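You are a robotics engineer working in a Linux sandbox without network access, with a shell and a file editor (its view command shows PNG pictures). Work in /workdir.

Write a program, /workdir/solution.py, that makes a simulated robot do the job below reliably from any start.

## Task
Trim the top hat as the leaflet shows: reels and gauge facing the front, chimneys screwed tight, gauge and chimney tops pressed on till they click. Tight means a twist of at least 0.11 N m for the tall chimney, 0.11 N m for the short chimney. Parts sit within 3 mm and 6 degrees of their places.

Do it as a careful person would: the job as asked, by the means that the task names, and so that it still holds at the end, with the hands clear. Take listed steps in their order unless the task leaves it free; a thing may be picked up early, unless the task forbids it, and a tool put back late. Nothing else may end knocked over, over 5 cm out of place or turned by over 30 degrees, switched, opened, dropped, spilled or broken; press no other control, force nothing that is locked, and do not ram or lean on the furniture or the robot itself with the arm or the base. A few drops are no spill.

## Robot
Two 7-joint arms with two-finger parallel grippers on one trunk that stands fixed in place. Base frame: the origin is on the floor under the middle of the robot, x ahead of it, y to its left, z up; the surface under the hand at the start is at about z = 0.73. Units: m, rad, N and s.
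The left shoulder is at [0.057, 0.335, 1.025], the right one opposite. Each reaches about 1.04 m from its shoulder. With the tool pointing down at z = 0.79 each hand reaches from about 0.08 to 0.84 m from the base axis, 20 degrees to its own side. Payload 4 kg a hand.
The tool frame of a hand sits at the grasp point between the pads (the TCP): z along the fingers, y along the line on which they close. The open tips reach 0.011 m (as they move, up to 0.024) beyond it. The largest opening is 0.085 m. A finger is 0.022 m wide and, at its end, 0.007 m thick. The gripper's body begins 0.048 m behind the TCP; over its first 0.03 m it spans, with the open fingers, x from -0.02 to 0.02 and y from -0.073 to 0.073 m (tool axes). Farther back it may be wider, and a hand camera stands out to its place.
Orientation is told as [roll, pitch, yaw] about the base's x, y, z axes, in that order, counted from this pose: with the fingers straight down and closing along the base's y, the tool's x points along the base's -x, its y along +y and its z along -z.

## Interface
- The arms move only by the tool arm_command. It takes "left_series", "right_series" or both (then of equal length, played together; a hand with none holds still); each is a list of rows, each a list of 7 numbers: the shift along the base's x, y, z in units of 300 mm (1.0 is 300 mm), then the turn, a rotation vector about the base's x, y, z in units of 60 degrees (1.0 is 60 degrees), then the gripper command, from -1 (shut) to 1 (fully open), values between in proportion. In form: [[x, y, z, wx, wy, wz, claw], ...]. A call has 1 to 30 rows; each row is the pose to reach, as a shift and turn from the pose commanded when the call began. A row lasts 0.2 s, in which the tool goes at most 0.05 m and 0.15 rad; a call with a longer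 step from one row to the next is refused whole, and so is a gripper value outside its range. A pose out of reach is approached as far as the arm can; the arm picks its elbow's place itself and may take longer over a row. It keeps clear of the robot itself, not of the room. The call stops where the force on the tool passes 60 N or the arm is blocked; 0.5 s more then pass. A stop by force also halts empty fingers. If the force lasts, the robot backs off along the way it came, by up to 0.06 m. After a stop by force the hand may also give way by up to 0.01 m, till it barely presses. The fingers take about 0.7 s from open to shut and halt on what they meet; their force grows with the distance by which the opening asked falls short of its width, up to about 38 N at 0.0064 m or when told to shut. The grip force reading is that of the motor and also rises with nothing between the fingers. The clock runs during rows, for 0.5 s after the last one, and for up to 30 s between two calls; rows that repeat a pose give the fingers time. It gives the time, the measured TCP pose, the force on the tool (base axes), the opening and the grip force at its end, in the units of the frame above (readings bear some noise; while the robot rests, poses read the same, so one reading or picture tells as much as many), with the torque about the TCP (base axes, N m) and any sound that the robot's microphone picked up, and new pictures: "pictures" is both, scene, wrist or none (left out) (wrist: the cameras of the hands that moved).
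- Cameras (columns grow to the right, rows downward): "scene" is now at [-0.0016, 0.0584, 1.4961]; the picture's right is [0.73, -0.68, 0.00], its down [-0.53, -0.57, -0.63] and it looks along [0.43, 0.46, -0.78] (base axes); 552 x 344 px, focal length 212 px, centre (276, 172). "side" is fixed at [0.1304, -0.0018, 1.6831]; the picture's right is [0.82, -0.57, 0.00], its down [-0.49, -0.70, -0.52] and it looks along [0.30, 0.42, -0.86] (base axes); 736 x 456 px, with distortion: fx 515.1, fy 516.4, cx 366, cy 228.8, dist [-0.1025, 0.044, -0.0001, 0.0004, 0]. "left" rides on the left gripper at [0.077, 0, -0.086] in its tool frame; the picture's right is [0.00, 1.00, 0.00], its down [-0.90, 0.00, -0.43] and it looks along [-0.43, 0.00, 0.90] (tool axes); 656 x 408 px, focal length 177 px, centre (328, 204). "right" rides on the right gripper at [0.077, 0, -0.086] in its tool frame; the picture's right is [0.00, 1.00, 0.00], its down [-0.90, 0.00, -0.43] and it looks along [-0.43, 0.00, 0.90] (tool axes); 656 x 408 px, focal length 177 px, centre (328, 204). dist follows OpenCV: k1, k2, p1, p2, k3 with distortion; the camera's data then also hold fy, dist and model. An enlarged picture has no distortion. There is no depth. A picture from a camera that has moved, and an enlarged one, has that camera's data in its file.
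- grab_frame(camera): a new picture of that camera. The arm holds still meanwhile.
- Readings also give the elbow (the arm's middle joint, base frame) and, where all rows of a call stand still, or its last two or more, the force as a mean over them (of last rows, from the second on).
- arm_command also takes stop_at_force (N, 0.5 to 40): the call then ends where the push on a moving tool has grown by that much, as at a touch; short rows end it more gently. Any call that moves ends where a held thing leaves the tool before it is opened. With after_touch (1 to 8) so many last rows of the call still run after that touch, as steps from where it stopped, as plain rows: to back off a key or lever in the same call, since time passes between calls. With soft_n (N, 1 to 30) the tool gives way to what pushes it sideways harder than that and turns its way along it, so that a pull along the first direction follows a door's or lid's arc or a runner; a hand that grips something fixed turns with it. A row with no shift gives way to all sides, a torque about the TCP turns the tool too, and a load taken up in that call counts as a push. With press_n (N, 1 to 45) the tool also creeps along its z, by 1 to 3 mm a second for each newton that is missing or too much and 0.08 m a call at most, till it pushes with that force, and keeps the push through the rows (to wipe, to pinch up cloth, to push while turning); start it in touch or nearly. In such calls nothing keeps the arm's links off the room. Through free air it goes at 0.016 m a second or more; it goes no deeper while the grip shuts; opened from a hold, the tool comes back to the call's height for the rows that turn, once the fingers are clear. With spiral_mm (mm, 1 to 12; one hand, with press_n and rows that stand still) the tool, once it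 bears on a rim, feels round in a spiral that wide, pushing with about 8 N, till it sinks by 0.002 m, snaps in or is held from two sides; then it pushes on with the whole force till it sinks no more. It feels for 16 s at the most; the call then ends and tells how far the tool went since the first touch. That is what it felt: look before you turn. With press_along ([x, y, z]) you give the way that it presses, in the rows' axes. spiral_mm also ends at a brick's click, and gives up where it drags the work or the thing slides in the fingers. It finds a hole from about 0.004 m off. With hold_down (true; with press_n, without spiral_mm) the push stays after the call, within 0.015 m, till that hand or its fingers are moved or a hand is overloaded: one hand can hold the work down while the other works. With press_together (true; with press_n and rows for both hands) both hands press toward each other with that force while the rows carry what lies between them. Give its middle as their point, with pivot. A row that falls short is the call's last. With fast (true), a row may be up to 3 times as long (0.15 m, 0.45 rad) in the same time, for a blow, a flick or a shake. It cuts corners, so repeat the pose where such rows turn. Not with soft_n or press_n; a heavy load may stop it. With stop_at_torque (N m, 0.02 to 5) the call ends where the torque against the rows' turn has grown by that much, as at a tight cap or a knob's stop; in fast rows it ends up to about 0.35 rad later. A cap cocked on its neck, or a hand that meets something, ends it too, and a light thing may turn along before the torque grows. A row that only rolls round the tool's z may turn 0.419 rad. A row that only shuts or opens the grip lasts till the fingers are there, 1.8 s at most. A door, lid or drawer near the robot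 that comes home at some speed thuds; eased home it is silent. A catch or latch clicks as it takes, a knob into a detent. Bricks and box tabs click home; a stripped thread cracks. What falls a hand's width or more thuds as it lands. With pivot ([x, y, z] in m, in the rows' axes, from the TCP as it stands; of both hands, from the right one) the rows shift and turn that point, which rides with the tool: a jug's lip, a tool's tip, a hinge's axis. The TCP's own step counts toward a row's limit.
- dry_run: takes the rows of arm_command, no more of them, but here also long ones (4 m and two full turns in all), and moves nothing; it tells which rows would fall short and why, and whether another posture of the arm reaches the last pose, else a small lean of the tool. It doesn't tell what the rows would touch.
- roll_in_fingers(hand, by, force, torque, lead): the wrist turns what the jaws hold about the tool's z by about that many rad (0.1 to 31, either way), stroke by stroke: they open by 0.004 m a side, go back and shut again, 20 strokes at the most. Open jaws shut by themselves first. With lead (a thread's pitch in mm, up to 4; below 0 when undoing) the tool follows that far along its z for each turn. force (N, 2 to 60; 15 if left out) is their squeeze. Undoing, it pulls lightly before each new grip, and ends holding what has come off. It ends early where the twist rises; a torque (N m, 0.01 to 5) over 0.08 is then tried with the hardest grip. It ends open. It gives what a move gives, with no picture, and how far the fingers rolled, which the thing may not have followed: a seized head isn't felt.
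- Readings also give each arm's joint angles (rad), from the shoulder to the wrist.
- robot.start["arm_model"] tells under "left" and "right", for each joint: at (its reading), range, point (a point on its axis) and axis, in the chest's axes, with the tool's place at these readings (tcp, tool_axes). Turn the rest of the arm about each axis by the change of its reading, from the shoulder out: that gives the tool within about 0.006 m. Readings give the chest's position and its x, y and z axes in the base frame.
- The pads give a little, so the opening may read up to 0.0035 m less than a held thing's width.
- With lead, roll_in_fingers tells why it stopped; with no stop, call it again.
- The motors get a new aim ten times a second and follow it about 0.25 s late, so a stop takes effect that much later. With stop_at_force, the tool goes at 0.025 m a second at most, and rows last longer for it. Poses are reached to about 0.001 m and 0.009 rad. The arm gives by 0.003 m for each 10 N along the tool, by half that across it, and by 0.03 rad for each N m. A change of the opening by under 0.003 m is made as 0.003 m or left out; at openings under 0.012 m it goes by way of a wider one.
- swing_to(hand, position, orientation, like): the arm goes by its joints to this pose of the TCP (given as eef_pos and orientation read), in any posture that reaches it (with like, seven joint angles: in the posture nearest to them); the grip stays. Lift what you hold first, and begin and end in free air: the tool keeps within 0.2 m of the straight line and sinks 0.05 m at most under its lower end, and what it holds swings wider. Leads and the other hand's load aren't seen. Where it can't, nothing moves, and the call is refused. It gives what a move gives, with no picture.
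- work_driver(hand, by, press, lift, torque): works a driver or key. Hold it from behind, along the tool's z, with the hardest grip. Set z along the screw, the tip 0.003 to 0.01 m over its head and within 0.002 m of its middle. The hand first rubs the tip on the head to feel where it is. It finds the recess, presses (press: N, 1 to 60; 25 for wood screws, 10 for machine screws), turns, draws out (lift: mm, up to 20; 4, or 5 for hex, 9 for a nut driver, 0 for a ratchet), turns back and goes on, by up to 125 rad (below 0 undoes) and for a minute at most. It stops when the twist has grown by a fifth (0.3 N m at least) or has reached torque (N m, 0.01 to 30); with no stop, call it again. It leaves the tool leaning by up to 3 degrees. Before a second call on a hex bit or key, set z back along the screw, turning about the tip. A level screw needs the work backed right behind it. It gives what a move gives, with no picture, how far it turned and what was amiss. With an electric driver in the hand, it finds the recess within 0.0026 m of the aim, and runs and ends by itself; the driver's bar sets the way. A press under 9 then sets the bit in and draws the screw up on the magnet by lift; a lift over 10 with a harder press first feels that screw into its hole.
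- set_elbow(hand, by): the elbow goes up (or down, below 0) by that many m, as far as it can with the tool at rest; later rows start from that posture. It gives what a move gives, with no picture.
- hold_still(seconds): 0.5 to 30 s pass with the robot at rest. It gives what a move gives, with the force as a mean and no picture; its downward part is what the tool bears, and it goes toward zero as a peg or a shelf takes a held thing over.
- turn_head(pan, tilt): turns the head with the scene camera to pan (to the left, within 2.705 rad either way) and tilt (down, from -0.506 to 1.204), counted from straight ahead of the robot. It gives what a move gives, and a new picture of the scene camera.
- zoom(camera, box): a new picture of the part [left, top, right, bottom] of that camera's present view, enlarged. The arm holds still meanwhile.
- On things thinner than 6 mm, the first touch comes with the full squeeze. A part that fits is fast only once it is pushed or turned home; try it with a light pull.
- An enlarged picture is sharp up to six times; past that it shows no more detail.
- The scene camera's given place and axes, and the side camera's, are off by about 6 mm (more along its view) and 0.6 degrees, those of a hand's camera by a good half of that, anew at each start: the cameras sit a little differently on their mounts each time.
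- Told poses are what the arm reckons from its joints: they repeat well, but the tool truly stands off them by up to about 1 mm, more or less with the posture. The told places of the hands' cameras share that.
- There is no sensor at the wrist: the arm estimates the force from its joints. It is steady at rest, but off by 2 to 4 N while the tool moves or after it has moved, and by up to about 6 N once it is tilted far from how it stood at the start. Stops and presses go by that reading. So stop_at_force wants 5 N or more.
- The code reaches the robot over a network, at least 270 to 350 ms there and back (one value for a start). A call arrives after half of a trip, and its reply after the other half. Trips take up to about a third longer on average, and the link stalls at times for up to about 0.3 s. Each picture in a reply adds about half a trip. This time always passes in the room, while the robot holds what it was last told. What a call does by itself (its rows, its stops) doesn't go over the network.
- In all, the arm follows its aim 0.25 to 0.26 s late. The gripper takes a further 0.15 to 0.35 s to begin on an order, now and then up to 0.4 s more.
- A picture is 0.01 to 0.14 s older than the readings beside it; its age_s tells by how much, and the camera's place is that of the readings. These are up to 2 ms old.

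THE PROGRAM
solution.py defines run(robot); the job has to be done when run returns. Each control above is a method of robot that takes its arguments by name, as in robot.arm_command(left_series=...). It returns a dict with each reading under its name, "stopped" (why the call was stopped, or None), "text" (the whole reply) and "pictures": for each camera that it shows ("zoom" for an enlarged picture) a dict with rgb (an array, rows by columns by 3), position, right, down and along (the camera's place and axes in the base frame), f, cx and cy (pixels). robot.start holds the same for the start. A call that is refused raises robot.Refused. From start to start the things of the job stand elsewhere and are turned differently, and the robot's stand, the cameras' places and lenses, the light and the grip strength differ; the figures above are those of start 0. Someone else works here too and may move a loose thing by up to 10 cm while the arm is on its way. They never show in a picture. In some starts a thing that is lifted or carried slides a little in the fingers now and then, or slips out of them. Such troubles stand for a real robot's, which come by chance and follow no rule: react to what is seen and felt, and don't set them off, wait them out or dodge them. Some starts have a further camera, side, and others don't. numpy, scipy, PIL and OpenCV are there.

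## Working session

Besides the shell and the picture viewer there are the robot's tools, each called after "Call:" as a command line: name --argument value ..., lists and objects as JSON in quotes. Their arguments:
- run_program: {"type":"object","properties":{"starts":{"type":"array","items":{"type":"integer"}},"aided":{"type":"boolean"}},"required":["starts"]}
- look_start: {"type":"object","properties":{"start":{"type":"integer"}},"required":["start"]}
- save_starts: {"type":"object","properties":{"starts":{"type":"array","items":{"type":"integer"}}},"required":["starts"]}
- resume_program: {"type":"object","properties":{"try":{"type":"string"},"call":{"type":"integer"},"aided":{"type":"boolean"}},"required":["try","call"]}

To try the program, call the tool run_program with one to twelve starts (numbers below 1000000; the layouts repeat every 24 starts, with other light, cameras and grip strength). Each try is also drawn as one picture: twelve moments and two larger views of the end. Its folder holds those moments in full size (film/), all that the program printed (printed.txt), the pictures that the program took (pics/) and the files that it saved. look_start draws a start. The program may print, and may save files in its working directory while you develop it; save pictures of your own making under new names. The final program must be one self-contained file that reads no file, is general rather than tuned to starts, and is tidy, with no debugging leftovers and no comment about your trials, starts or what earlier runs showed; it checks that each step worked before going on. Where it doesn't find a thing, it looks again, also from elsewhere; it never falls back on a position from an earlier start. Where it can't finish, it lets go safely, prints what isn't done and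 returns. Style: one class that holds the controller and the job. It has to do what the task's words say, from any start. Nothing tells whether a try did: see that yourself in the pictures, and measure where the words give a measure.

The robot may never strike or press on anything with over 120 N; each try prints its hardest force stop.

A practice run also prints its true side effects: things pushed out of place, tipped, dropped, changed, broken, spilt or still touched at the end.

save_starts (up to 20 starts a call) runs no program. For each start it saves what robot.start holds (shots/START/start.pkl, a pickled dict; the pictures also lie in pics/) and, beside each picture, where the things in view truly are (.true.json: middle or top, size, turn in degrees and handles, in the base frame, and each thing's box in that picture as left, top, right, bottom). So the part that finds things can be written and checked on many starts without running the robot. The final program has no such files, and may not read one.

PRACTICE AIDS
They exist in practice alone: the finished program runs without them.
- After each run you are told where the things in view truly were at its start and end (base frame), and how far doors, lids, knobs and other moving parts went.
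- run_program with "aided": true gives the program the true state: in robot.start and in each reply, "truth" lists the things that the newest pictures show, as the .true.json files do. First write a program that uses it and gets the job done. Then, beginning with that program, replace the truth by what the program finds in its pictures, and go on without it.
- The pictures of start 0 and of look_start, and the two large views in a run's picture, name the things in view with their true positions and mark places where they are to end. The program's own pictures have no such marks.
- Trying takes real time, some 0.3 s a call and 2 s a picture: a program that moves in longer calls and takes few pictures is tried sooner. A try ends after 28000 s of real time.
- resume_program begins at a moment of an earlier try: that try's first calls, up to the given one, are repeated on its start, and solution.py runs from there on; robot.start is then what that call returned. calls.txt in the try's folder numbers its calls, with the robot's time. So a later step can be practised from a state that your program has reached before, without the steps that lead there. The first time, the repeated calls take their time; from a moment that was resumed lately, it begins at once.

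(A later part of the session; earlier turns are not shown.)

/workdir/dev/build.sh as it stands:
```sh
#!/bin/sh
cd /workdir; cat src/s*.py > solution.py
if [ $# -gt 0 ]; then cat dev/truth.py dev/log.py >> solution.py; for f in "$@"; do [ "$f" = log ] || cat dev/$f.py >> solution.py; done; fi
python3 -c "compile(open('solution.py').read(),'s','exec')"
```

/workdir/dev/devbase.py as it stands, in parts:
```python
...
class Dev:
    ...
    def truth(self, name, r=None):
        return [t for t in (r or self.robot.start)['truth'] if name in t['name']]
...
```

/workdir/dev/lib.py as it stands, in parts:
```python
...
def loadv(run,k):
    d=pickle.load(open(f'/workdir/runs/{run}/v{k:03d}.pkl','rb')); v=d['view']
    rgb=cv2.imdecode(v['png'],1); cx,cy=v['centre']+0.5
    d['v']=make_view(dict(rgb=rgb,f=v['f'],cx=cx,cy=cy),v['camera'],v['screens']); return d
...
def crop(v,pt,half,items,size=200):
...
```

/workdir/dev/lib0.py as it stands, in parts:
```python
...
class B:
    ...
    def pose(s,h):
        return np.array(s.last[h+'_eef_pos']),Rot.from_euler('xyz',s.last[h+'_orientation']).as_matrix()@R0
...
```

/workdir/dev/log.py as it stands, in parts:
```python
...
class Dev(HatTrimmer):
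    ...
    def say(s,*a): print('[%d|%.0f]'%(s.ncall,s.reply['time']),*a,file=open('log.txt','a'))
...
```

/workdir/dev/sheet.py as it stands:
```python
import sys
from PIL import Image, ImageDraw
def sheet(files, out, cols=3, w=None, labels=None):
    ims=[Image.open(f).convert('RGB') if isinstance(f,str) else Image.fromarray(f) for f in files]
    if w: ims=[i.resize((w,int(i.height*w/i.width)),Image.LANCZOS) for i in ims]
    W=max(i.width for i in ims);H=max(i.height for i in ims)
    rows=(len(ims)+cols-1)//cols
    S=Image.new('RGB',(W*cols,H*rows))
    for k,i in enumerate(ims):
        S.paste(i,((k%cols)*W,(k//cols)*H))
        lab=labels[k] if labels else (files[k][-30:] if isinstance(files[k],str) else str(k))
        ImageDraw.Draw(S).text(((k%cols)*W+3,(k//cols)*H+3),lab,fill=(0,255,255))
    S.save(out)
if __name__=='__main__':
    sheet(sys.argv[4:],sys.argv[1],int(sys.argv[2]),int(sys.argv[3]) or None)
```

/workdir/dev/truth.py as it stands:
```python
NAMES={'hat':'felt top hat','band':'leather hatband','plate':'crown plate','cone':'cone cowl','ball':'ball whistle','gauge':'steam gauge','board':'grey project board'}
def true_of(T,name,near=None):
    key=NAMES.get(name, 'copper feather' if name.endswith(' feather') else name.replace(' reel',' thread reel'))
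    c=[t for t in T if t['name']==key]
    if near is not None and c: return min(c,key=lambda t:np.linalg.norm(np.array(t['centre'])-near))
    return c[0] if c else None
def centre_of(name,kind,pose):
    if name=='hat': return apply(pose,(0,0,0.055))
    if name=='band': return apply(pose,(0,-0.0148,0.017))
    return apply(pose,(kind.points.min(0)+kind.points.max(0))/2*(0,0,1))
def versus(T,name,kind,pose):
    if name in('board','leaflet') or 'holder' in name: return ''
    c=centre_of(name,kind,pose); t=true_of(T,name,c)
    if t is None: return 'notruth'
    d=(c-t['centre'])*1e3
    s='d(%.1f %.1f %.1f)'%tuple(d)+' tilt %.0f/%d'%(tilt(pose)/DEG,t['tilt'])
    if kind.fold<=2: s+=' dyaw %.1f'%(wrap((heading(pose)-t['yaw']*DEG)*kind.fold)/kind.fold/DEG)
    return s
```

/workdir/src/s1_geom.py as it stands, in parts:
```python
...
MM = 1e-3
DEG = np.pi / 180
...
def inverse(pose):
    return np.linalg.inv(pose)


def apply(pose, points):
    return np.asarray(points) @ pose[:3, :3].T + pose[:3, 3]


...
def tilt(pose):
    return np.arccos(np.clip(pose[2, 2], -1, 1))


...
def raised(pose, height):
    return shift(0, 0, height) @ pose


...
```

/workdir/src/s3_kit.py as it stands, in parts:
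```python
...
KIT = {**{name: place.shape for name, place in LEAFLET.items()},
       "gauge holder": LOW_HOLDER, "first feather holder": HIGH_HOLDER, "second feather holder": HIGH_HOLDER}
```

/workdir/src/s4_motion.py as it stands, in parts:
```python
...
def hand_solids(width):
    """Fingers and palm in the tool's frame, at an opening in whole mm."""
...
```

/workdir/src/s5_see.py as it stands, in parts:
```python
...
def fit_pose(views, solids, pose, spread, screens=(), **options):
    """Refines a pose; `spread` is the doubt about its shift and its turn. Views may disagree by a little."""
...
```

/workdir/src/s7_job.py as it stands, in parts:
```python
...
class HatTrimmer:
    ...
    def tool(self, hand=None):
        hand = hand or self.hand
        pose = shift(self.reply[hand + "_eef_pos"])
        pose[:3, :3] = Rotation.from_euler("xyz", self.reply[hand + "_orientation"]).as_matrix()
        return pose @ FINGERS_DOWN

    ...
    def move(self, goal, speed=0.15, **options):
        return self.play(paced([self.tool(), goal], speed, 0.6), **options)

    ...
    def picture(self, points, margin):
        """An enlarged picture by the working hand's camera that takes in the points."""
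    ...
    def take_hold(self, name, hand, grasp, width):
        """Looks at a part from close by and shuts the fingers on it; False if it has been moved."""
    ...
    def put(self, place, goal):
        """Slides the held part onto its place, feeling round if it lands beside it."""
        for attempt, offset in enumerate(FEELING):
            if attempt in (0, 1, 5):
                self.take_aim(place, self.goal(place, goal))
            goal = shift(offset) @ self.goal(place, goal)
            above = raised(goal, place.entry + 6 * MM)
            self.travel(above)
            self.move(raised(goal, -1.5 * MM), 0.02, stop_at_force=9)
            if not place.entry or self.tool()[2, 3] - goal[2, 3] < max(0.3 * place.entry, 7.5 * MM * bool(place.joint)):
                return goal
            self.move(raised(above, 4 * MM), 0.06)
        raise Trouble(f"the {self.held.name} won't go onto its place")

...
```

```bash
cd /workdir; cat > dev/L.sh <<'E'
cat /workdir/runs/$1/log.txt | sed 's/stopped: stopped in row \([0-9]*\) (\(left\|right\) hand): the force on the tool changed.*got F/TOUCH row \1 F/; s/    arm_command stopped: None/    ran/; s/arm_command //' | cut -c1-${2:-170}
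E
sh dev/L.sh 026_start6
```

```text
[37|109] BRING band
[37|109] PLAN band left lean 20/20 w 56.7 (stop) 0.7s
[39|112]   locate v23 band True 0.71 moved [ 1.7 -0.4  0. ] 0.1 err d(-0.1 0.9 0.0) tilt 0/0 dyaw 0.4
[41|118]     ran F [ 0.6 -1.4  0.1] 
[42|120]   grip 56.4
[43|127]     ran F [-0.6 -1.3 -2.1] 
[46|129]   locate v24 band True 0.72 moved [ 0.1 -0.8  0. ] 0.1 err d(-0.8 -0.8 0.4) tilt 0/0 dyaw 0.2
[46|129]   dragged band d(-0.8 -0.8 0.4) tilt 0/0 dyaw 0.2 to goal [-0.1  1.   0.2]
[46|129] BRING band
[46|129] PLAN band left lean 20/20 w 56.7  0.0s
[51|145]   locate v25 band True 0.71 moved [0.6 0.1 0. ] 0.1 err d(-0.1 -0.7 0.4) tilt 0/0 dyaw 0.2
[53|151]     ran F [-0.2 -0.2  1.8] 
[54|152]   grip 56.4
[57|158]   inhand v26 0.67 moved [-0.3 -0.2  0.2] [-0.  0. -0.] err d(0.0 -0.0 -0.6) tilt 0/0 dyaw 0.2
[58|158]   locate v27 hat True 0.63 moved [-0.8  0.3  0. ] 1.9 err d(-1.3 0.5 0.1) tilt 0/0 dyaw -1.5
[60|168]     TOUCH row 25 F [-1.2 -2.7 -0.5] 
[60|168]   put: above goal [-0.   0.5  0.1]
[63|171]   locate v28 hat True 0.64 moved [-0.3  0.4  0. ] 1.5 err d(-1.6 0.9 0.1) tilt 0/0 dyaw -0.0
[63|171]   check v28 band True 0.72 d(-0.2 0.2 0.1) tilt 0/0 dyaw 0.3 TRUE in hat [ -2. -16.  21.] foot 4 yaw -2 tilt 0
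[63|171] BRING red reel
[63|171] PLAN red reel left lean 0/0 w 27.5  0.2s
[65|176]   locate v29 red reel True 0.70 moved [0.7 0.1 0. ] 0.0 err d(0.5 0.4 0.1) tilt 0/0
[67|180]     ran F [ 0.1 -1.   1.5] 
[68|181]   grip 28.1
[71|187]   inhand v30 0.39 moved [-12.    0.    3.4] [  0.  -12.6  -0. ] err d(-6.4 5.7 -5.4) tilt 13/1
[72|187]   locate v31 band True 0.73 moved [-0.4 -1.4  0. ] 0.4 err d(-0.7 -1.1 0.1) tilt 0/0 dyaw -0.1
[74|192]     TOUCH row 6 F [0.8 0.8 1.1] 
[77|195]   inhand v32 0.54 moved [ 0.  0. -0.] [0. 0. 0.] err d(-4.1 6.0 -6.3) tilt 0/12
[78|195]   locate v33 band True 0.68 moved [0.4 0.6 0. ] 0.5 err d(-0.2 -0.6 0.1) tilt 0/0 dyaw 0.4
[80|199]     TOUCH row 6 F [ 0.9 -1.4 -0.2] 
[83|204]     TOUCH row 5 F [ 1.4 -0.6  0.5] 
[86|208]     TOUCH row 6 F [ 0.3 -0.9  1.4] 
[89|212]     TOUCH row 6 F [-0.7  0.5  1.9] 
[92|215]   inhand v34 0.52 moved [-0.  0. -0.] [0. 0. 0.] err d(-5.0 4.8 -6.4) tilt 0/12
[93|215]   locate v35 band True 0.68 moved [ 0.3 -0.3  0. ] 0.2 err d(0.0 0.0 0.1) tilt 0/0 dyaw 0.5
[95|220]     TOUCH row 6 F [0.2 0.1 0.5] 
[98|224]     TOUCH row 6 F [-0.4  0.   1.7] 
[101|228]     TOUCH row 5 F [ 0.1 -1.4  0. ] 
[102|230] TROUBLE the red reel won't go onto its place
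[105|236]   inhand v36 0.45 moved [ 5.6 -0.  -1. ] [0. 8. 0.] err d(-2.3 3.9 -3.8) tilt 8/12
[107|240]     ran F [1.3 1.2 0.3] 
[107|240]   put: above goal [ 0.1  0.4 -1.6]
[109|243] BRING red reel
[109|243] PLAN red reel left lean 0/0 w 27.5  0.2s
[111|245]   locate v37 red reel True 0.74 moved [ 4.5 -4.3  0. ] 0.1 err d(0.5 0.5 -0.2) tilt 0/0
[111|245] BRING red reel
[111|245] PLAN red reel left lean 0/0 w 27.5  0.2s
[113|247]   locate v38 red reel True 0.75 moved [-0.5  0.1  0. ] 0.0 err d(0.0 0.7 -0.2) tilt 0/0
[115|251]     ran F [1.1 0.7 1. ] 
[116|252]   grip 27.2
[119|259]   inhand v39 0.48 moved [-5.2  0.1  2.5] [-0.3 -4.6 -0. ] err d(-3.9 3.4 -2.9) tilt 5/0
[120|259]   locate v40 band True 0.56 moved [-0.6  0.6  0. ] 0.2 err d(-0.5 0.7 0.1) tilt 0/0 dyaw 0.3
[122|263]     TOUCH row 5 F [-0.2  0.1  1.4] 
[125|266]   inhand v41 0.64 moved [ 0. -0. -0.] [-0.  0. -0.] err d(-4.3 2.5 -3.2) tilt 0/5
[126|266]   locate v42 band True 0.74 moved [-0.  -0.7  0. ] 0.1 err d(-0.6 -0.1 0.1) tilt 0/0 dyaw 0.4
[128|270]     TOUCH row 5 F [ 1.1 -1.1  0.9] 
[131|274]     TOUCH row 6 F [ 0.3  1.  -0.5] 
[134|279]     TOUCH row 5 F [-0.2  1.1  1.7] 
[137|283]     TOUCH row 5 F [ 2.4 -0.8  0.7] 
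[140|286]   inhand v43 0.58 moved [-0.1 -0.  -0.1] [-0.  0. -0.] err d(-3.9 2.5 -4.9) tilt 0/2
[141|286]   locate v44 band True 0.69 moved [ 0.5 -0.2  0. ] 0.2 err d(-0.1 -0.2 0.1) tilt 0/0 dyaw 0.2
[143|290]     TOUCH row 5 F [0.5 0.7 0.2] 
[146|294]     TOUCH row 5 F [-0.8 -0.8  2. ] 
[149|299]     TOUCH row 6 F [-1.1 -0.6 -1.1] 
[150|300] TROUBLE the red reel won't go onto its place
```

```bash
cd /workdir; cat > dev/c14.py <<'E'
exec(open('/workdir/dev/lib.py').read()); exec(open('/workdir/dev/truth.py').read())
def inhand(run,k):
    d=loadv(run,k); v=d['v']; h=d['held']; kind=KIT[h['name']]
    v.camera,v.screens=d['mount'],hand_solids(round(d['width']/MM)); return d,v,h,kind
if __name__=='__main__':
  ims=[];lab=[]
  for k in map(int,sys.argv[2:]):
    d,v,h,kind=inhand(sys.argv[1],k); c=apply(h['pose'],(kind.points.min(0)+kind.points.max(0))/2); r=np.linalg.norm(kind.points.max(0)-kind.points.min(0))/2*1.1
    kept,t=fit_pose([v],kind.solids,h['pose'],[0.4*MM,.3*MM,.4*MM,.5*DEG,.5*DEG,.5*DEG])
    ims+=[crop(v,c,r,[(kind.solids,h['pose'])],400),crop(v,c,r,[(kind.solids,kept)],400)]; lab+=[f'v{k} expected',f'kept {t:.2f}']
  sheet(ims,'dev/a.png',4,None,lab)
E
OMP_NUM_THREADS=1 python3 dev/c14.py 026_start6 30 39
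```

```text
(no output)
```

View /workdir/dev/a.png

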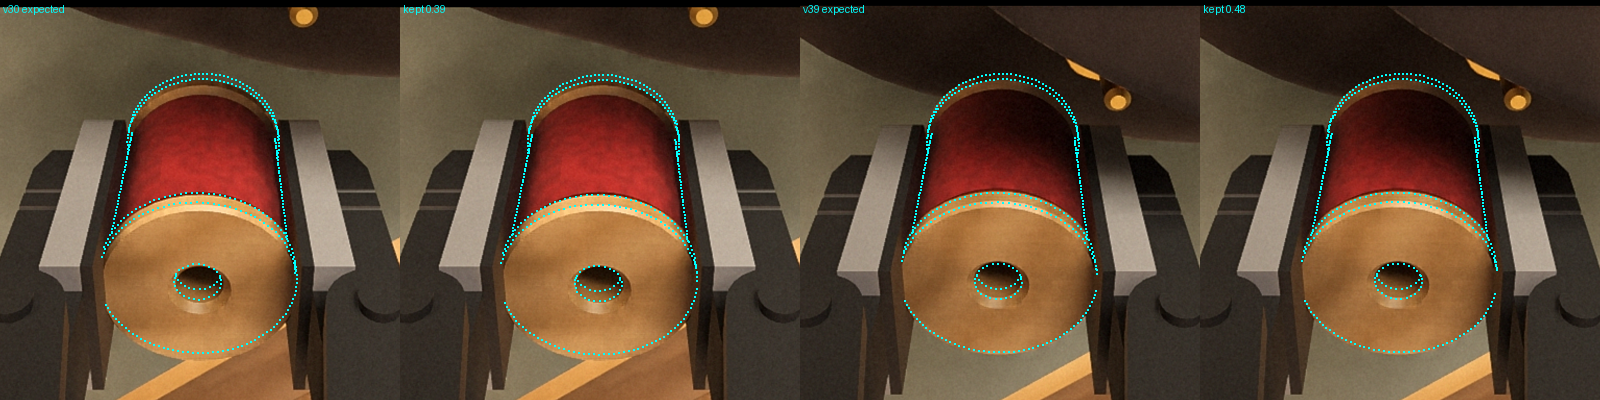

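```bash
cd /workdir; cat > dev/x4.py <<'E'
def _pick(s,name,move):
    if not s.take_hold(name, move.hand, move.grasp, move.width): return False
    thing = s.things[name]; pose = inverse(s.tool()) @ thing.pose; pose[1, 3] = inverse(move.grasp)[1, 3]
    s.held = Record(name=name, pose=pose, width=move.width, handle=12 * MM * Z)
    _look(s,'ref')
    s.move(raised(s.tool(), thing.entry + 0.012), 0.06); return True
def _look(s,tag='inhand'):
    h=s.held; k=s.things[h.name].shape; s.picture(apply(s.tool()@h.pose,k.points),0.012); P=s.tool()@h.pose
    c=centre_of(h.name,k,P); t=true_of(s.fresh,h.name,c)
    s.say('  %s v%d'%(tag,s.n),t and 'true-est world %s tool %s tilt %d/%.0f'%(np.round((t['centre']-c)*1e3,1),np.round((t['centre']-c)@s.tool()[:3,:3]*1e3,1),t['tilt'],tilt(P)/DEG))
Dev.pick=_pick; Dev.look_in_hand=_look; PATIENCE=2
E
sed -i 's/self.move(raised(goal, -1.5 \* MM), 0.02, stop_at_force=9)/self.move(raised(goal, -1.5 * MM), 0.02, stop_at_force=7)/' src/s7_job.py; dev/build.sh x4
```

```text
(no output)
```

Call:
run_program --starts '[0,2,6,7]' --aided true

```text
start 0: the program ran to its end; ended at 281 s after 128 calls; force stops 0; side effects: th green is still touched; picture: runs/027_start0/film.png
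truly, at the start (base frame, m): felt top hat middle [0.45, 0.5, 0.794], turned -90.0 degrees; leather hatband middle [0.45, 0.874, 0.756], turned 45.0 degrees; red thread reel middle [0.306, 0.231, 0.757], turned -172.0 degrees; yellow thread reel middle [0.325, 0.35, 0.757], turned -90.0 degrees; green thread reel middle [0.33, 0.17, 0.757], turned -90.0 degrees; blue thread reel middle [0.308, 0.3, 0.757], turned -67.0 degrees; purple thread reel middle [0.385, 0.195, 0.757], turned -90.0 degrees; copper feather middle [0.575, 0.245, 0.8], turned -90.0 degrees; copper feather middle [0.575, 0.185, 0.8], turned -90.0 degrees; crown plate middle [0.476, 0.275, 0.748], turned -90.0 degrees; tall chimney middle [0.51, 0.175, 0.773], turned -90.0 degrees; cone cowl middle [0.481, 0.114, 0.751], turned -6.0 degrees; short chimney middle [0.445, 0.175, 0.762], turned -90.0 degrees; ball whistle middle [0.266, 0.521, 0.743], turned -118.0 degrees; steam gauge middle [0.57, 0.32, 0.769], turned -90.0 degrees; grey project board middle [0.45, 0.5, 0.746], turned -90.0 degrees
truly, at the end (base frame, m): felt top hat middle [0.45, 0.5, 0.794], turned -90.0 degrees; leather hatband middle [0.435, 0.501, 0.76], turned -89.0 degrees; red thread reel middle [0.378, 0.59, 0.764], turned -87.0 degrees; yellow thread reel middle [0.346, 0.549, 0.764], turned 5.0 degrees; green thread reel middle [0.336, 0.525, 0.809], turned 150.0 degrees; blue thread reel middle [0.308, 0.3, 0.757], turned -67.0 degrees; purple thread reel middle [0.385, 0.195, 0.757], turned -90.0 degrees; copper feather middle [0.575, 0.245, 0.8], turned -90.0 degrees; copper feather middle [0.575, 0.185, 0.8], turned -90.0 degrees; crown plate middle [0.476, 0.275, 0.748], turned -90.0 degrees; tall chimney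 middle [0.51, 0.175, 0.773], turned -90.0 degrees; cone cowl middle [0.481, 0.114, 0.751], turned -6.0 degrees; short chimney middle [0.445, 0.175, 0.762], turned -90.0 degrees; ball whistle middle [0.266, 0.521, 0.743], turned -118.0 degrees; steam gauge middle [0.57, 0.32, 0.769], turned -90.0 degrees; grey project board middle [0.45, 0.5, 0.746], turned -90.0 degrees
FAILED the band isn't where it was
real 436 s, sim 279 s, pictures 50

start 2: the program ran to its end; ended at 205 s after 90 calls; force stops 0; side effects: none; picture: runs/027_start2/film.png
truly, at the start (base frame, m): felt top hat middle [0.742, 0.106, 0.794], turned -135.0 degrees; leather hatband middle [0.957, 0.319, 0.756], turned -81.0 degrees; red thread reel middle [0.459, -0.006, 0.757], turned 82.0 degrees; yellow thread reel middle [0.548, 0.088, 0.757], turned -135.0 degrees; green thread reel middle [0.424, -0.043, 0.757], turned -135.0 degrees; blue thread reel middle [0.506, 0.046, 0.757], turned -135.0 degrees; purple thread reel middle [0.483, -0.076, 0.757], turned 142.0 degrees; copper feather middle [0.651, -0.163, 0.8], turned -135.0 degrees; copper feather middle [0.608, -0.205, 0.8], turned -135.0 degrees; crown plate middle [0.602, -0.072, 0.748], turned -135.0 degrees; tall chimney middle [0.555, -0.166, 0.773], turned -135.0 degrees; cone cowl middle [0.428, -0.121, 0.751], turned -159.0 degrees; short chimney middle [0.509, -0.12, 0.762], turned -135.0 degrees; ball whistle middle [0.444, 0.078, 0.743], turned -68.0 degrees; steam gauge middle [0.7, -0.106, 0.769], turned -135.0 degrees
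truly, at the end (base frame, m): felt top hat middle [0.742, 0.106, 0.794], turned -135.0 degrees; leather hatband middle [0.732, 0.116, 0.76], turned -134.0 degrees; red thread reel middle [0.459, -0.006, 0.757], turned 82.0 degrees; yellow thread reel middle [0.548, 0.088, 0.757], turned -135.0 degrees; green thread reel middle [0.424, -0.043, 0.757], turned -135.0 degrees; blue thread reel middle [0.506, 0.046, 0.757], turned -135.0 degrees; purple thread reel middle [0.483, -0.076, 0.757], turned 142.0 degrees; copper feather middle [0.651, -0.163, 0.8], turned -135.0 degrees; copper feather middle [0.608, -0.205, 0.8], turned -135.0 degrees; crown plate middle [0.602, -0.072, 0.748], turned -135.0 degrees; tall chimney middle [0.555, -0.166, 0.773], turned -135.0 degrees; cone cowl middle [0.428, -0.121, 0.751], turned -159.0 degrees; short chimney middle [0.509, -0.12, 0.762], turned -135.0 degrees; ball whistle middle [0.444, 0.078, 0.743], turned -68.0 degrees; steam gauge middle [0.7, -0.106, 0.769], turned -135.0 degrees; grey project board middle [0.742, 0.106, 0.746], turned -135.0 degrees
FAILED the band doesn't sit right
real 333 s, sim 204 s, pictures 39

start 6: the program ran to its end; ended at 344 s after 166 calls; force stops 0; side effects: th green is still touched; picture: runs/027_start6/film.png
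truly, at the start (base frame, m): felt top hat middle [0.45, 0.5, 0.794], turned -90.0 degrees; leather hatband middle [0.431, 0.821, 0.756], turned -156.0 degrees; red thread reel middle [0.325, 0.23, 0.757], turned -90.0 degrees; yellow thread reel middle [0.325, 0.35, 0.757], turned -90.0 degrees; green thread reel middle [0.33, 0.17, 0.757], turned -90.0 degrees; blue thread reel middle [0.325, 0.29, 0.757], turned -90.0 degrees; purple thread reel middle [0.385, 0.195, 0.757], turned -90.0 degrees; copper feather middle [0.575, 0.245, 0.8], turned -90.0 degrees; copper feather middle [0.575, 0.185, 0.8], turned -90.0 degrees; crown plate middle [0.476, 0.275, 0.748], turned -90.0 degrees; tall chimney middle [0.51, 0.175, 0.773], turned -90.0 degrees; cone cowl middle [0.265, 0.148, 0.744], turned -86.0 degrees; short chimney middle [0.445, 0.175, 0.762], turned -90.0 degrees; ball whistle middle [0.261, 0.235, 0.743], turned 4.0 degrees; steam gauge middle [0.57, 0.32, 0.769], turned -90.0 degrees; grey project board middle [0.45, 0.5, 0.746], turned -90.0 degrees
truly, at the end (base frame, m): felt top hat middle [0.448, 0.501, 0.794], turned -90.0 degrees; leather hatband middle [0.432, 0.501, 0.76], turned -91.0 degrees; red thread reel middle [0.378, 0.591, 0.764], turned -37.0 degrees; yellow thread reel middle [0.345, 0.552, 0.764], turned -7.0 degrees; green thread reel middle [0.333, 0.527, 0.808], turned -179.0 degrees; blue thread reel middle [0.325, 0.29, 0.757], turned -90.0 degrees; purple thread reel middle [0.385, 0.195, 0.757], turned -90.0 degrees; copper feather middle [0.575, 0.246, 0.8], turned -91.0 degrees; copper feather middle [0.575, 0.185, 0.8], turned -90.0 degrees; crown plate middle [0.476, 0.275, 0.748], turned -90.0 degrees; tall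 chimney middle [0.51, 0.175, 0.773], turned -90.0 degrees; cone cowl middle [0.265, 0.148, 0.744], turned -86.0 degrees; short chimney middle [0.445, 0.175, 0.762], turned -90.0 degrees; ball whistle middle [0.261, 0.235, 0.743], turned 4.0 degrees; steam gauge middle [0.57, 0.32, 0.769], turned -90.0 degrees; grey project board middle [0.45, 0.5, 0.746], turned -90.0 degrees
FAILED the band isn't where it was
real 595 s, sim 342 s, pictures 60

start 7: the program ran to its end; ended at 1031 s after 538 calls; force stops 0; side effects: none; picture: runs/027_start7/film.png
truly, at the start (base frame, m): felt top hat middle [0.4, 0.55, 0.794], turned -90.0 degrees; leather hatband middle [0.333, 0.873, 0.756], turned -140.0 degrees; red thread reel middle [0.275, 0.28, 0.757], turned -90.0 degrees; yellow thread reel middle [0.275, 0.4, 0.757], turned -90.0 degrees; green thread reel middle [0.27, 0.235, 0.757], turned 42.0 degrees; blue thread reel middle [0.275, 0.34, 0.757], turned -90.0 degrees; purple thread reel middle [0.345, 0.232, 0.757], turned -31.0 degrees; copper feather middle [0.525, 0.295, 0.8], turned -90.0 degrees; copper feather middle [0.525, 0.235, 0.8], turned -90.0 degrees; crown plate middle [0.459, 0.136, 0.748], turned -158.0 degrees; tall chimney middle [0.46, 0.225, 0.773], turned -90.0 degrees; cone cowl middle [0.222, 0.29, 0.742], turned 104.0 degrees; short chimney middle [0.395, 0.225, 0.762], turned -90.0 degrees; ball whistle middle [0.598, 0.21, 0.743], turned -106.0 degrees; steam gauge middle [0.52, 0.37, 0.769], turned -90.0 degrees; grey project board middle [0.4, 0.55, 0.746], turned -90.0 degrees
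truly, at the end (base frame, m): felt top hat middle [0.398, 0.551, 0.793], turned -105.0 degrees; leather hatband middle [0.382, 0.555, 0.76], turned -104.0 degrees; red thread reel middle [0.351, 0.655, 0.764], turned -6.0 degrees; yellow thread reel middle [0.31, 0.624, 0.764], turned 6.0 degrees; green thread reel middle [0.287, 0.579, 0.764], turned 178.0 degrees; blue thread reel middle [0.286, 0.528, 0.764], turned 51.0 degrees; purple thread reel middle [0.308, 0.482, 0.764], turned -98.0 degrees; copper feather middle [0.525, 0.295, 0.8], turned -90.0 degrees; copper feather middle [0.525, 0.235, 0.8], turned -90.0 degrees; crown plate middle [0.394, 0.553, 0.839], turned -105.0 degrees; tall chimney middle [0.422, 0.58, 0.867], turned 149.0 degrees; cone cowl middle [0.422, 0.58, 0.904], turned -76.0 degrees; short chimney middle [0.405, 0.514, 0.856], turned -123.0 degrees; ball whistle middle [0.598, 0.21, 0.743], turned -106.0 degrees; steam gauge middle [0.52, 0.37, 0.769], turned -90.0 degrees; grey project board middle [0.4, 0.55, 0.746], turned -90.0 degrees
FAILED not seen anywhere: ball
real 2030 s, sim 1030 s, pictures 194
```

```bash
cd /workdir; wc -l src/*.py; cat dev/build.sh; cat src/s1_geom.py src/s2_solid.py
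```

```text
   88 src/s1_geom.py
  179 src/s2_solid.py
  108 src/s3_kit.py
  123 src/s4_motion.py
  166 src/s5_see.py
  195 src/s6_find.py
  817 src/s7_job.py
 1676 total
#!/bin/sh
cd /workdir; cat src/s*.py > solution.py
if [ $# -gt 0 ]; then cat dev/truth.py dev/log.py >> solution.py; for f in "$@"; do [ "$f" = log ] || cat dev/$f.py >> solution.py; done; fi
python3 -c "compile(open('solution.py').read(),'s','exec')"
"""Trims the top hat as its leaflet shows, with two arms and their hand cameras."""
import functools
import itertools
from types import SimpleNamespace as Record

import cv2
import numpy as np
from scipy.spatial.transform import Rotation

MM = 1e-3
DEG = np.pi / 180
X, Y, Z = np.eye(3)
FINGERS_DOWN = np.diag([-1.0, 1.0, -1.0, 1.0])


# ---------------------------------------------------------------- rigid motions (4 x 4 matrices)

def shift(*vector):
    pose = np.eye(4)
    pose[:3, 3] = np.ravel(vector)
    return pose


def turn(rotvec, about=(0, 0, 0)):
    pose = np.eye(4)
    pose[:3, :3] = Rotation.from_rotvec(rotvec).as_matrix()
    pose[:3, 3] = about - pose[:3, :3] @ about
    return pose


def inverse(pose):
    return np.linalg.inv(pose)


def apply(pose, points):
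    return np.asarray(points) @ pose[:3, :3].T + pose[:3, 3]


def unit(vector):
    return vector / (np.linalg.norm(vector, axis=-1, keepdims=True) + 1e-12)


def wrap(angle):
    return (angle + np.pi) % (2 * np.pi) - np.pi


def heading(pose):
    return np.arctan2(pose[1, 0], pose[0, 0])


def tilt(pose):
    return np.arccos(np.clip(pose[2, 2], -1, 1))


def flat_pose(x, y, z, yaw=0.0):
    return shift(x, y, z) @ turn(Z * yaw)


def difference(start, end):
    """Shift and rotation vector, in the base's axes, that lead from one pose to another."""
    return end[:3, 3] - start[:3, 3], Rotation.from_matrix(end[:3, :3] @ start[:3, :3].T).as_rotvec()


def nudge(pose, step):
    """The pose shifted by step[:3] and turned about its own origin by step[3:]."""
    return shift(step[:3]) @ turn(step[3:], pose[:3, 3]) @ pose


def between(start, end, share):
    return nudge(start, np.concatenate(difference(start, end)) * share)


def line(start, end):
    """Poses from start to end, at most 15 mm and 0.1 rad apart."""
    move, spin = difference(start, end)
    count = int(max(np.linalg.norm(move) / 0.015, np.linalg.norm(spin) / 0.1)) + 2
    return [between(start, end, share) for share in np.linspace(0, 1, count)]


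def raised(pose, height):
    return shift(0, 0, height) @ pose


def backed(pose, length):
    """A tool pose drawn back along its fingers."""
    return pose @ shift(0, 0, -length)



# ---------------------------------------------------------------- solids (made in mm, kept in m)

def at(x, y, z=0.0, yaw=0.0):
    return flat_pose(x * MM, y * MM, z * MM, yaw * DEG)


def polar(radius, angle, z=0.0):
    return at(0, 0, z, angle) @ at(radius, 0)


def rod(radius, z0, z1, stuff, top=None, bore=0.0, frame=np.eye(4), rims="both"):
    """A cylinder, cone or tube round the z axis of `frame`; `rims` names the ends that show an edge."""
    top = radius if top is None else top
    return Record(round=True, frame=frame, z=(z0 * MM, z1 * MM), r=(radius * MM, top * MM), bore=bore * MM,
                  stuff=stuff, rims=rims, middle=apply(frame, Z * (z0 + z1) / 2 * MM),
                  size=np.hypot(max(radius, top), (z1 - z0) / 2) * MM)


def sphere(radius, z, stuff):
    """A ball: it takes up the room of a cylinder and is seen as a disc that faces the eye."""
    return rod(radius, z - radius, z + radius, stuff, rims="ball")


def slab(points, z0, z1, stuff, frame=np.eye(4)):
    """A prism on the convex hull of the points."""
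    corners = cv2.convexHull(np.float32(points))[:, 0].astype(float) * MM
    sides = unit(np.roll(corners, -1, 0) - corners)
    normals = np.column_stack([sides[:, 1], -sides[:, 0]])
    middle = corners.mean(0)
    return Record(round=False, frame=frame, z=(z0 * MM, z1 * MM), corners=corners, normals=normals,
                  offsets=np.sum(normals * corners, 1), stuff=stuff, rims="both",
                  middle=apply(frame, [*middle, (z0 + z1) / 2 * MM]),
                  size=np.hypot(np.linalg.norm(corners - middle, axis=1).max(), (z1 - z0) / 2 * MM))


def box(xs, ys, zs, stuff=None, frame=np.eye(4)):
    return slab(list(itertools.product(xs, ys)), *zs, stuff, frame)


def placed(solids, pose):
    return [Record(**{**vars(s), "frame": pose @ s.frame, "middle": apply(pose, s.middle)}) for s in solids]


def local(solid, points):
    return (points - solid.frame[:3, 3]) @ solid.frame[:3, :3]


def distance(solid, points):
    """How far points are outside a solid; below zero inside it."""
    q = local(solid, points)
    (z0, z1), z = solid.z, q[..., 2]
    if solid.round:
        radial = np.hypot(q[..., 0], q[..., 1])
        wall = radial - np.interp(z, solid.z, solid.r)
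        side = np.maximum(wall, solid.bore - radial) if solid.bore else wall
    else:
        side = np.max(q[..., :2] @ solid.normals.T - solid.offsets, -1)
    end = np.maximum(z0 - z, z - z1)
    return np.hypot(np.maximum(side, 0), np.maximum(end, 0)) + np.minimum(np.maximum(side, end), 0)


def clearance(points, solids, limit=20 * MM):
    """The least distance from the points to the solids, or the limit if that is less."""
    low, high = points.min(0) - limit, points.max(0) + limit
    for solid in solids:
        if np.all((solid.middle + solid.size > low) & (solid.middle - solid.size < high)):
            near = points[np.sum((points - solid.middle) ** 2, 1) < (solid.size + max(limit, 0)) ** 2]
            if len(near):
                limit = min(limit, distance(solid, near).min())
    return limit


def facing(solid, eye):
    """The solid as the eye sees it."""
    if solid.rims != "ball":
        return solid
    way = unit(eye - solid.middle)
    frame = shift(solid.middle) @ turn(unit(np.cross(Z, way)) * np.arccos(way[2]))
    return rod(solid.r[0] / MM, 0, 1, solid.stuff, frame=frame, rims="foot")


def hidden(solids, points, eye, margin=0.15 * MM):
    """Which points have one of the solids between them and the eye."""
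    result = np.zeros(len(points), bool)
    sight = unit(points - eye)
    for solid in solids:
        near = np.linalg.norm(np.cross(solid.middle - eye, sight), axis=1) < solid.size
        index = np.flatnonzero(near & ~result)
        if not len(index):
            continue
        solid = facing(solid, eye)
        start = local(solid, points[index])
        ray = local(solid, eye) - start + 1e-12
        ends = (np.array([[solid.z[0] + margin], [solid.z[1] - margin]]) - start[:, 2]) / ray[:, 2]
        enter, leave = np.maximum(ends.min(0), 0), np.minimum(ends.max(0), 1)
        if solid.round:
            slope = (solid.r[1] - solid.r[0]) / (solid.z[1] - solid.z[0])
            wall, growth = solid.r[0] - margin + slope * (start[:, 2] - solid.z[0]), slope * ray[:, 2]
            square = np.sum(ray[:, :2] ** 2, 1) - growth ** 2 + 1e-15
            closest = (wall * growth - np.sum(start[:, :2] * ray[:, :2], 1)) / square
            t = np.array([enter, leave, np.clip(closest, enter, np.maximum(enter, leave))])
            radial = np.hypot(start[:, 0] + t * ray[:, 0], start[:, 1] + t * ray[:, 1])
            hit = np.any(radial < wall + t * growth, 0) & (radial.max(0) > solid.bore + margin * bool(solid.bore))
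        else:
            rate = ray[:, :2] @ solid.normals.T
            t = (solid.offsets - margin - start[:, :2] @ solid.normals.T) / rate
            enter = np.maximum(enter, np.where(rate < 0, t, 0).max(1))
            leave = np.minimum(leave, np.where(rate > 0, t, 1).min(1))
            hit = True
        result[index] = hit & (enter < leave)
    return result


def circle(radius, z, spacing):
    angle = np.linspace(0, 2 * np.pi, max(8, int(2 * np.pi * radius / spacing)), endpoint=False)
    c, s = np.cos(angle), np.sin(angle)
    return np.column_stack([radius * c, radius * s, z + 0 * c]), np.column_stack([-s, c, 0 * c])


def segment(start, end, spacing):
    count = int(np.linalg.norm(end - start) / spacing + 0.5)
    share = (np.arange(count)[:, None] + 0.5) / max(count, 1)
    return start + share * (end - start), np.tile(unit(end - start), (count, 1))


def outline(solid, eye, spacing):
    """Points on a solid's rims and on its silhouette from the eye, with the direction of the edge."""
    ends = {"both": (0, 1), "foot": (0,), "top": (1,), "none": ()}[solid.rims]
    lines = [(np.zeros((0, 3)), np.zeros((0, 3)))]
    if solid.round:
        for end in ends:
            lines += [circle(r, solid.z[end], spacing) for r in (solid.r[end], solid.bore) if r]
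        e = local(solid, eye)
        slope = (solid.r[1] - solid.r[0]) / (solid.z[1] - solid.z[0])
        cosine = (solid.r[0] + slope * (e[2] - solid.z[0])) / (np.hypot(e[0], e[1]) + 1e-9)
        if abs(cosine) < 1:
            for angle in np.arctan2(e[1], e[0]) + np.arccos(cosine) * np.array([1, -1]):
                a, b = (np.array([r * np.cos(angle), r * np.sin(angle), z]) for r, z in zip(solid.r, solid.z))
                lines.append(segment(a, b, spacing))
    else:
        for a, b in zip(solid.corners, np.roll(solid.corners, -1, 0)):
            lines += [segment(np.r_[a, solid.z[end]], np.r_[b, solid.z[end]], spacing) for end in ends]
    points, directions = (np.concatenate(column) for column in zip(*lines))
    return apply(solid.frame, points), directions @ solid.frame[:3, :3].T


def edges(solids, eye, spacing, screens=()):
    """The edges of the solids that the eye can see past the solids themselves and the screens."""
    lines = [outline(facing(solid, eye), eye, spacing) for solid in solids if solid.stuff]
    points, directions = (np.concatenate(column) for column in zip(*lines))
    shown = ~hidden([*solids, *screens], points, eye)
    return points[shown], directions[shown]


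def surface(solid, spacing):
    """Points spread over a solid's side and ends."""
    levels = np.linspace(*solid.z, max(2, int(np.ceil((solid.z[1] - solid.z[0]) / spacing)) + 1))
    if solid.round:
        rings = [(np.interp(z, solid.z, solid.r), z) for z in levels]
        rings += [(r, z) for z, wall in zip(solid.z, solid.r)
                  for r in np.arange(wall - spacing, solid.bore, -spacing)]
        points = np.concatenate([circle(r, z, spacing)[0] for r, z in rings])
    else:
        corners = solid.corners
        rim = np.concatenate([np.linspace(a, b, int(np.ceil(np.linalg.norm(b - a) / spacing)), endpoint=False)
                              for a, b in zip(corners, np.roll(corners, -1, 0))])
        axes = [np.arange(low + spacing / 2, high, spacing) for low, high in zip(corners.min(0), corners.max(0))]
        face = np.stack(np.meshgrid(*axes), -1).reshape(-1, 2)
        face = face[np.max(face @ solid.normals.T - solid.offsets, 1) < 0]
        layers = [(rim, z) for z in levels] + [(face, z) for z in solid.z]
        points = np.concatenate([np.column_stack([flat, np.full(len(flat), z)]) for flat, z in layers])
    return apply(solid.frame, points)


def skin(solids, spacing):
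    return np.concatenate([surface(solid, spacing) for solid in solids])
```

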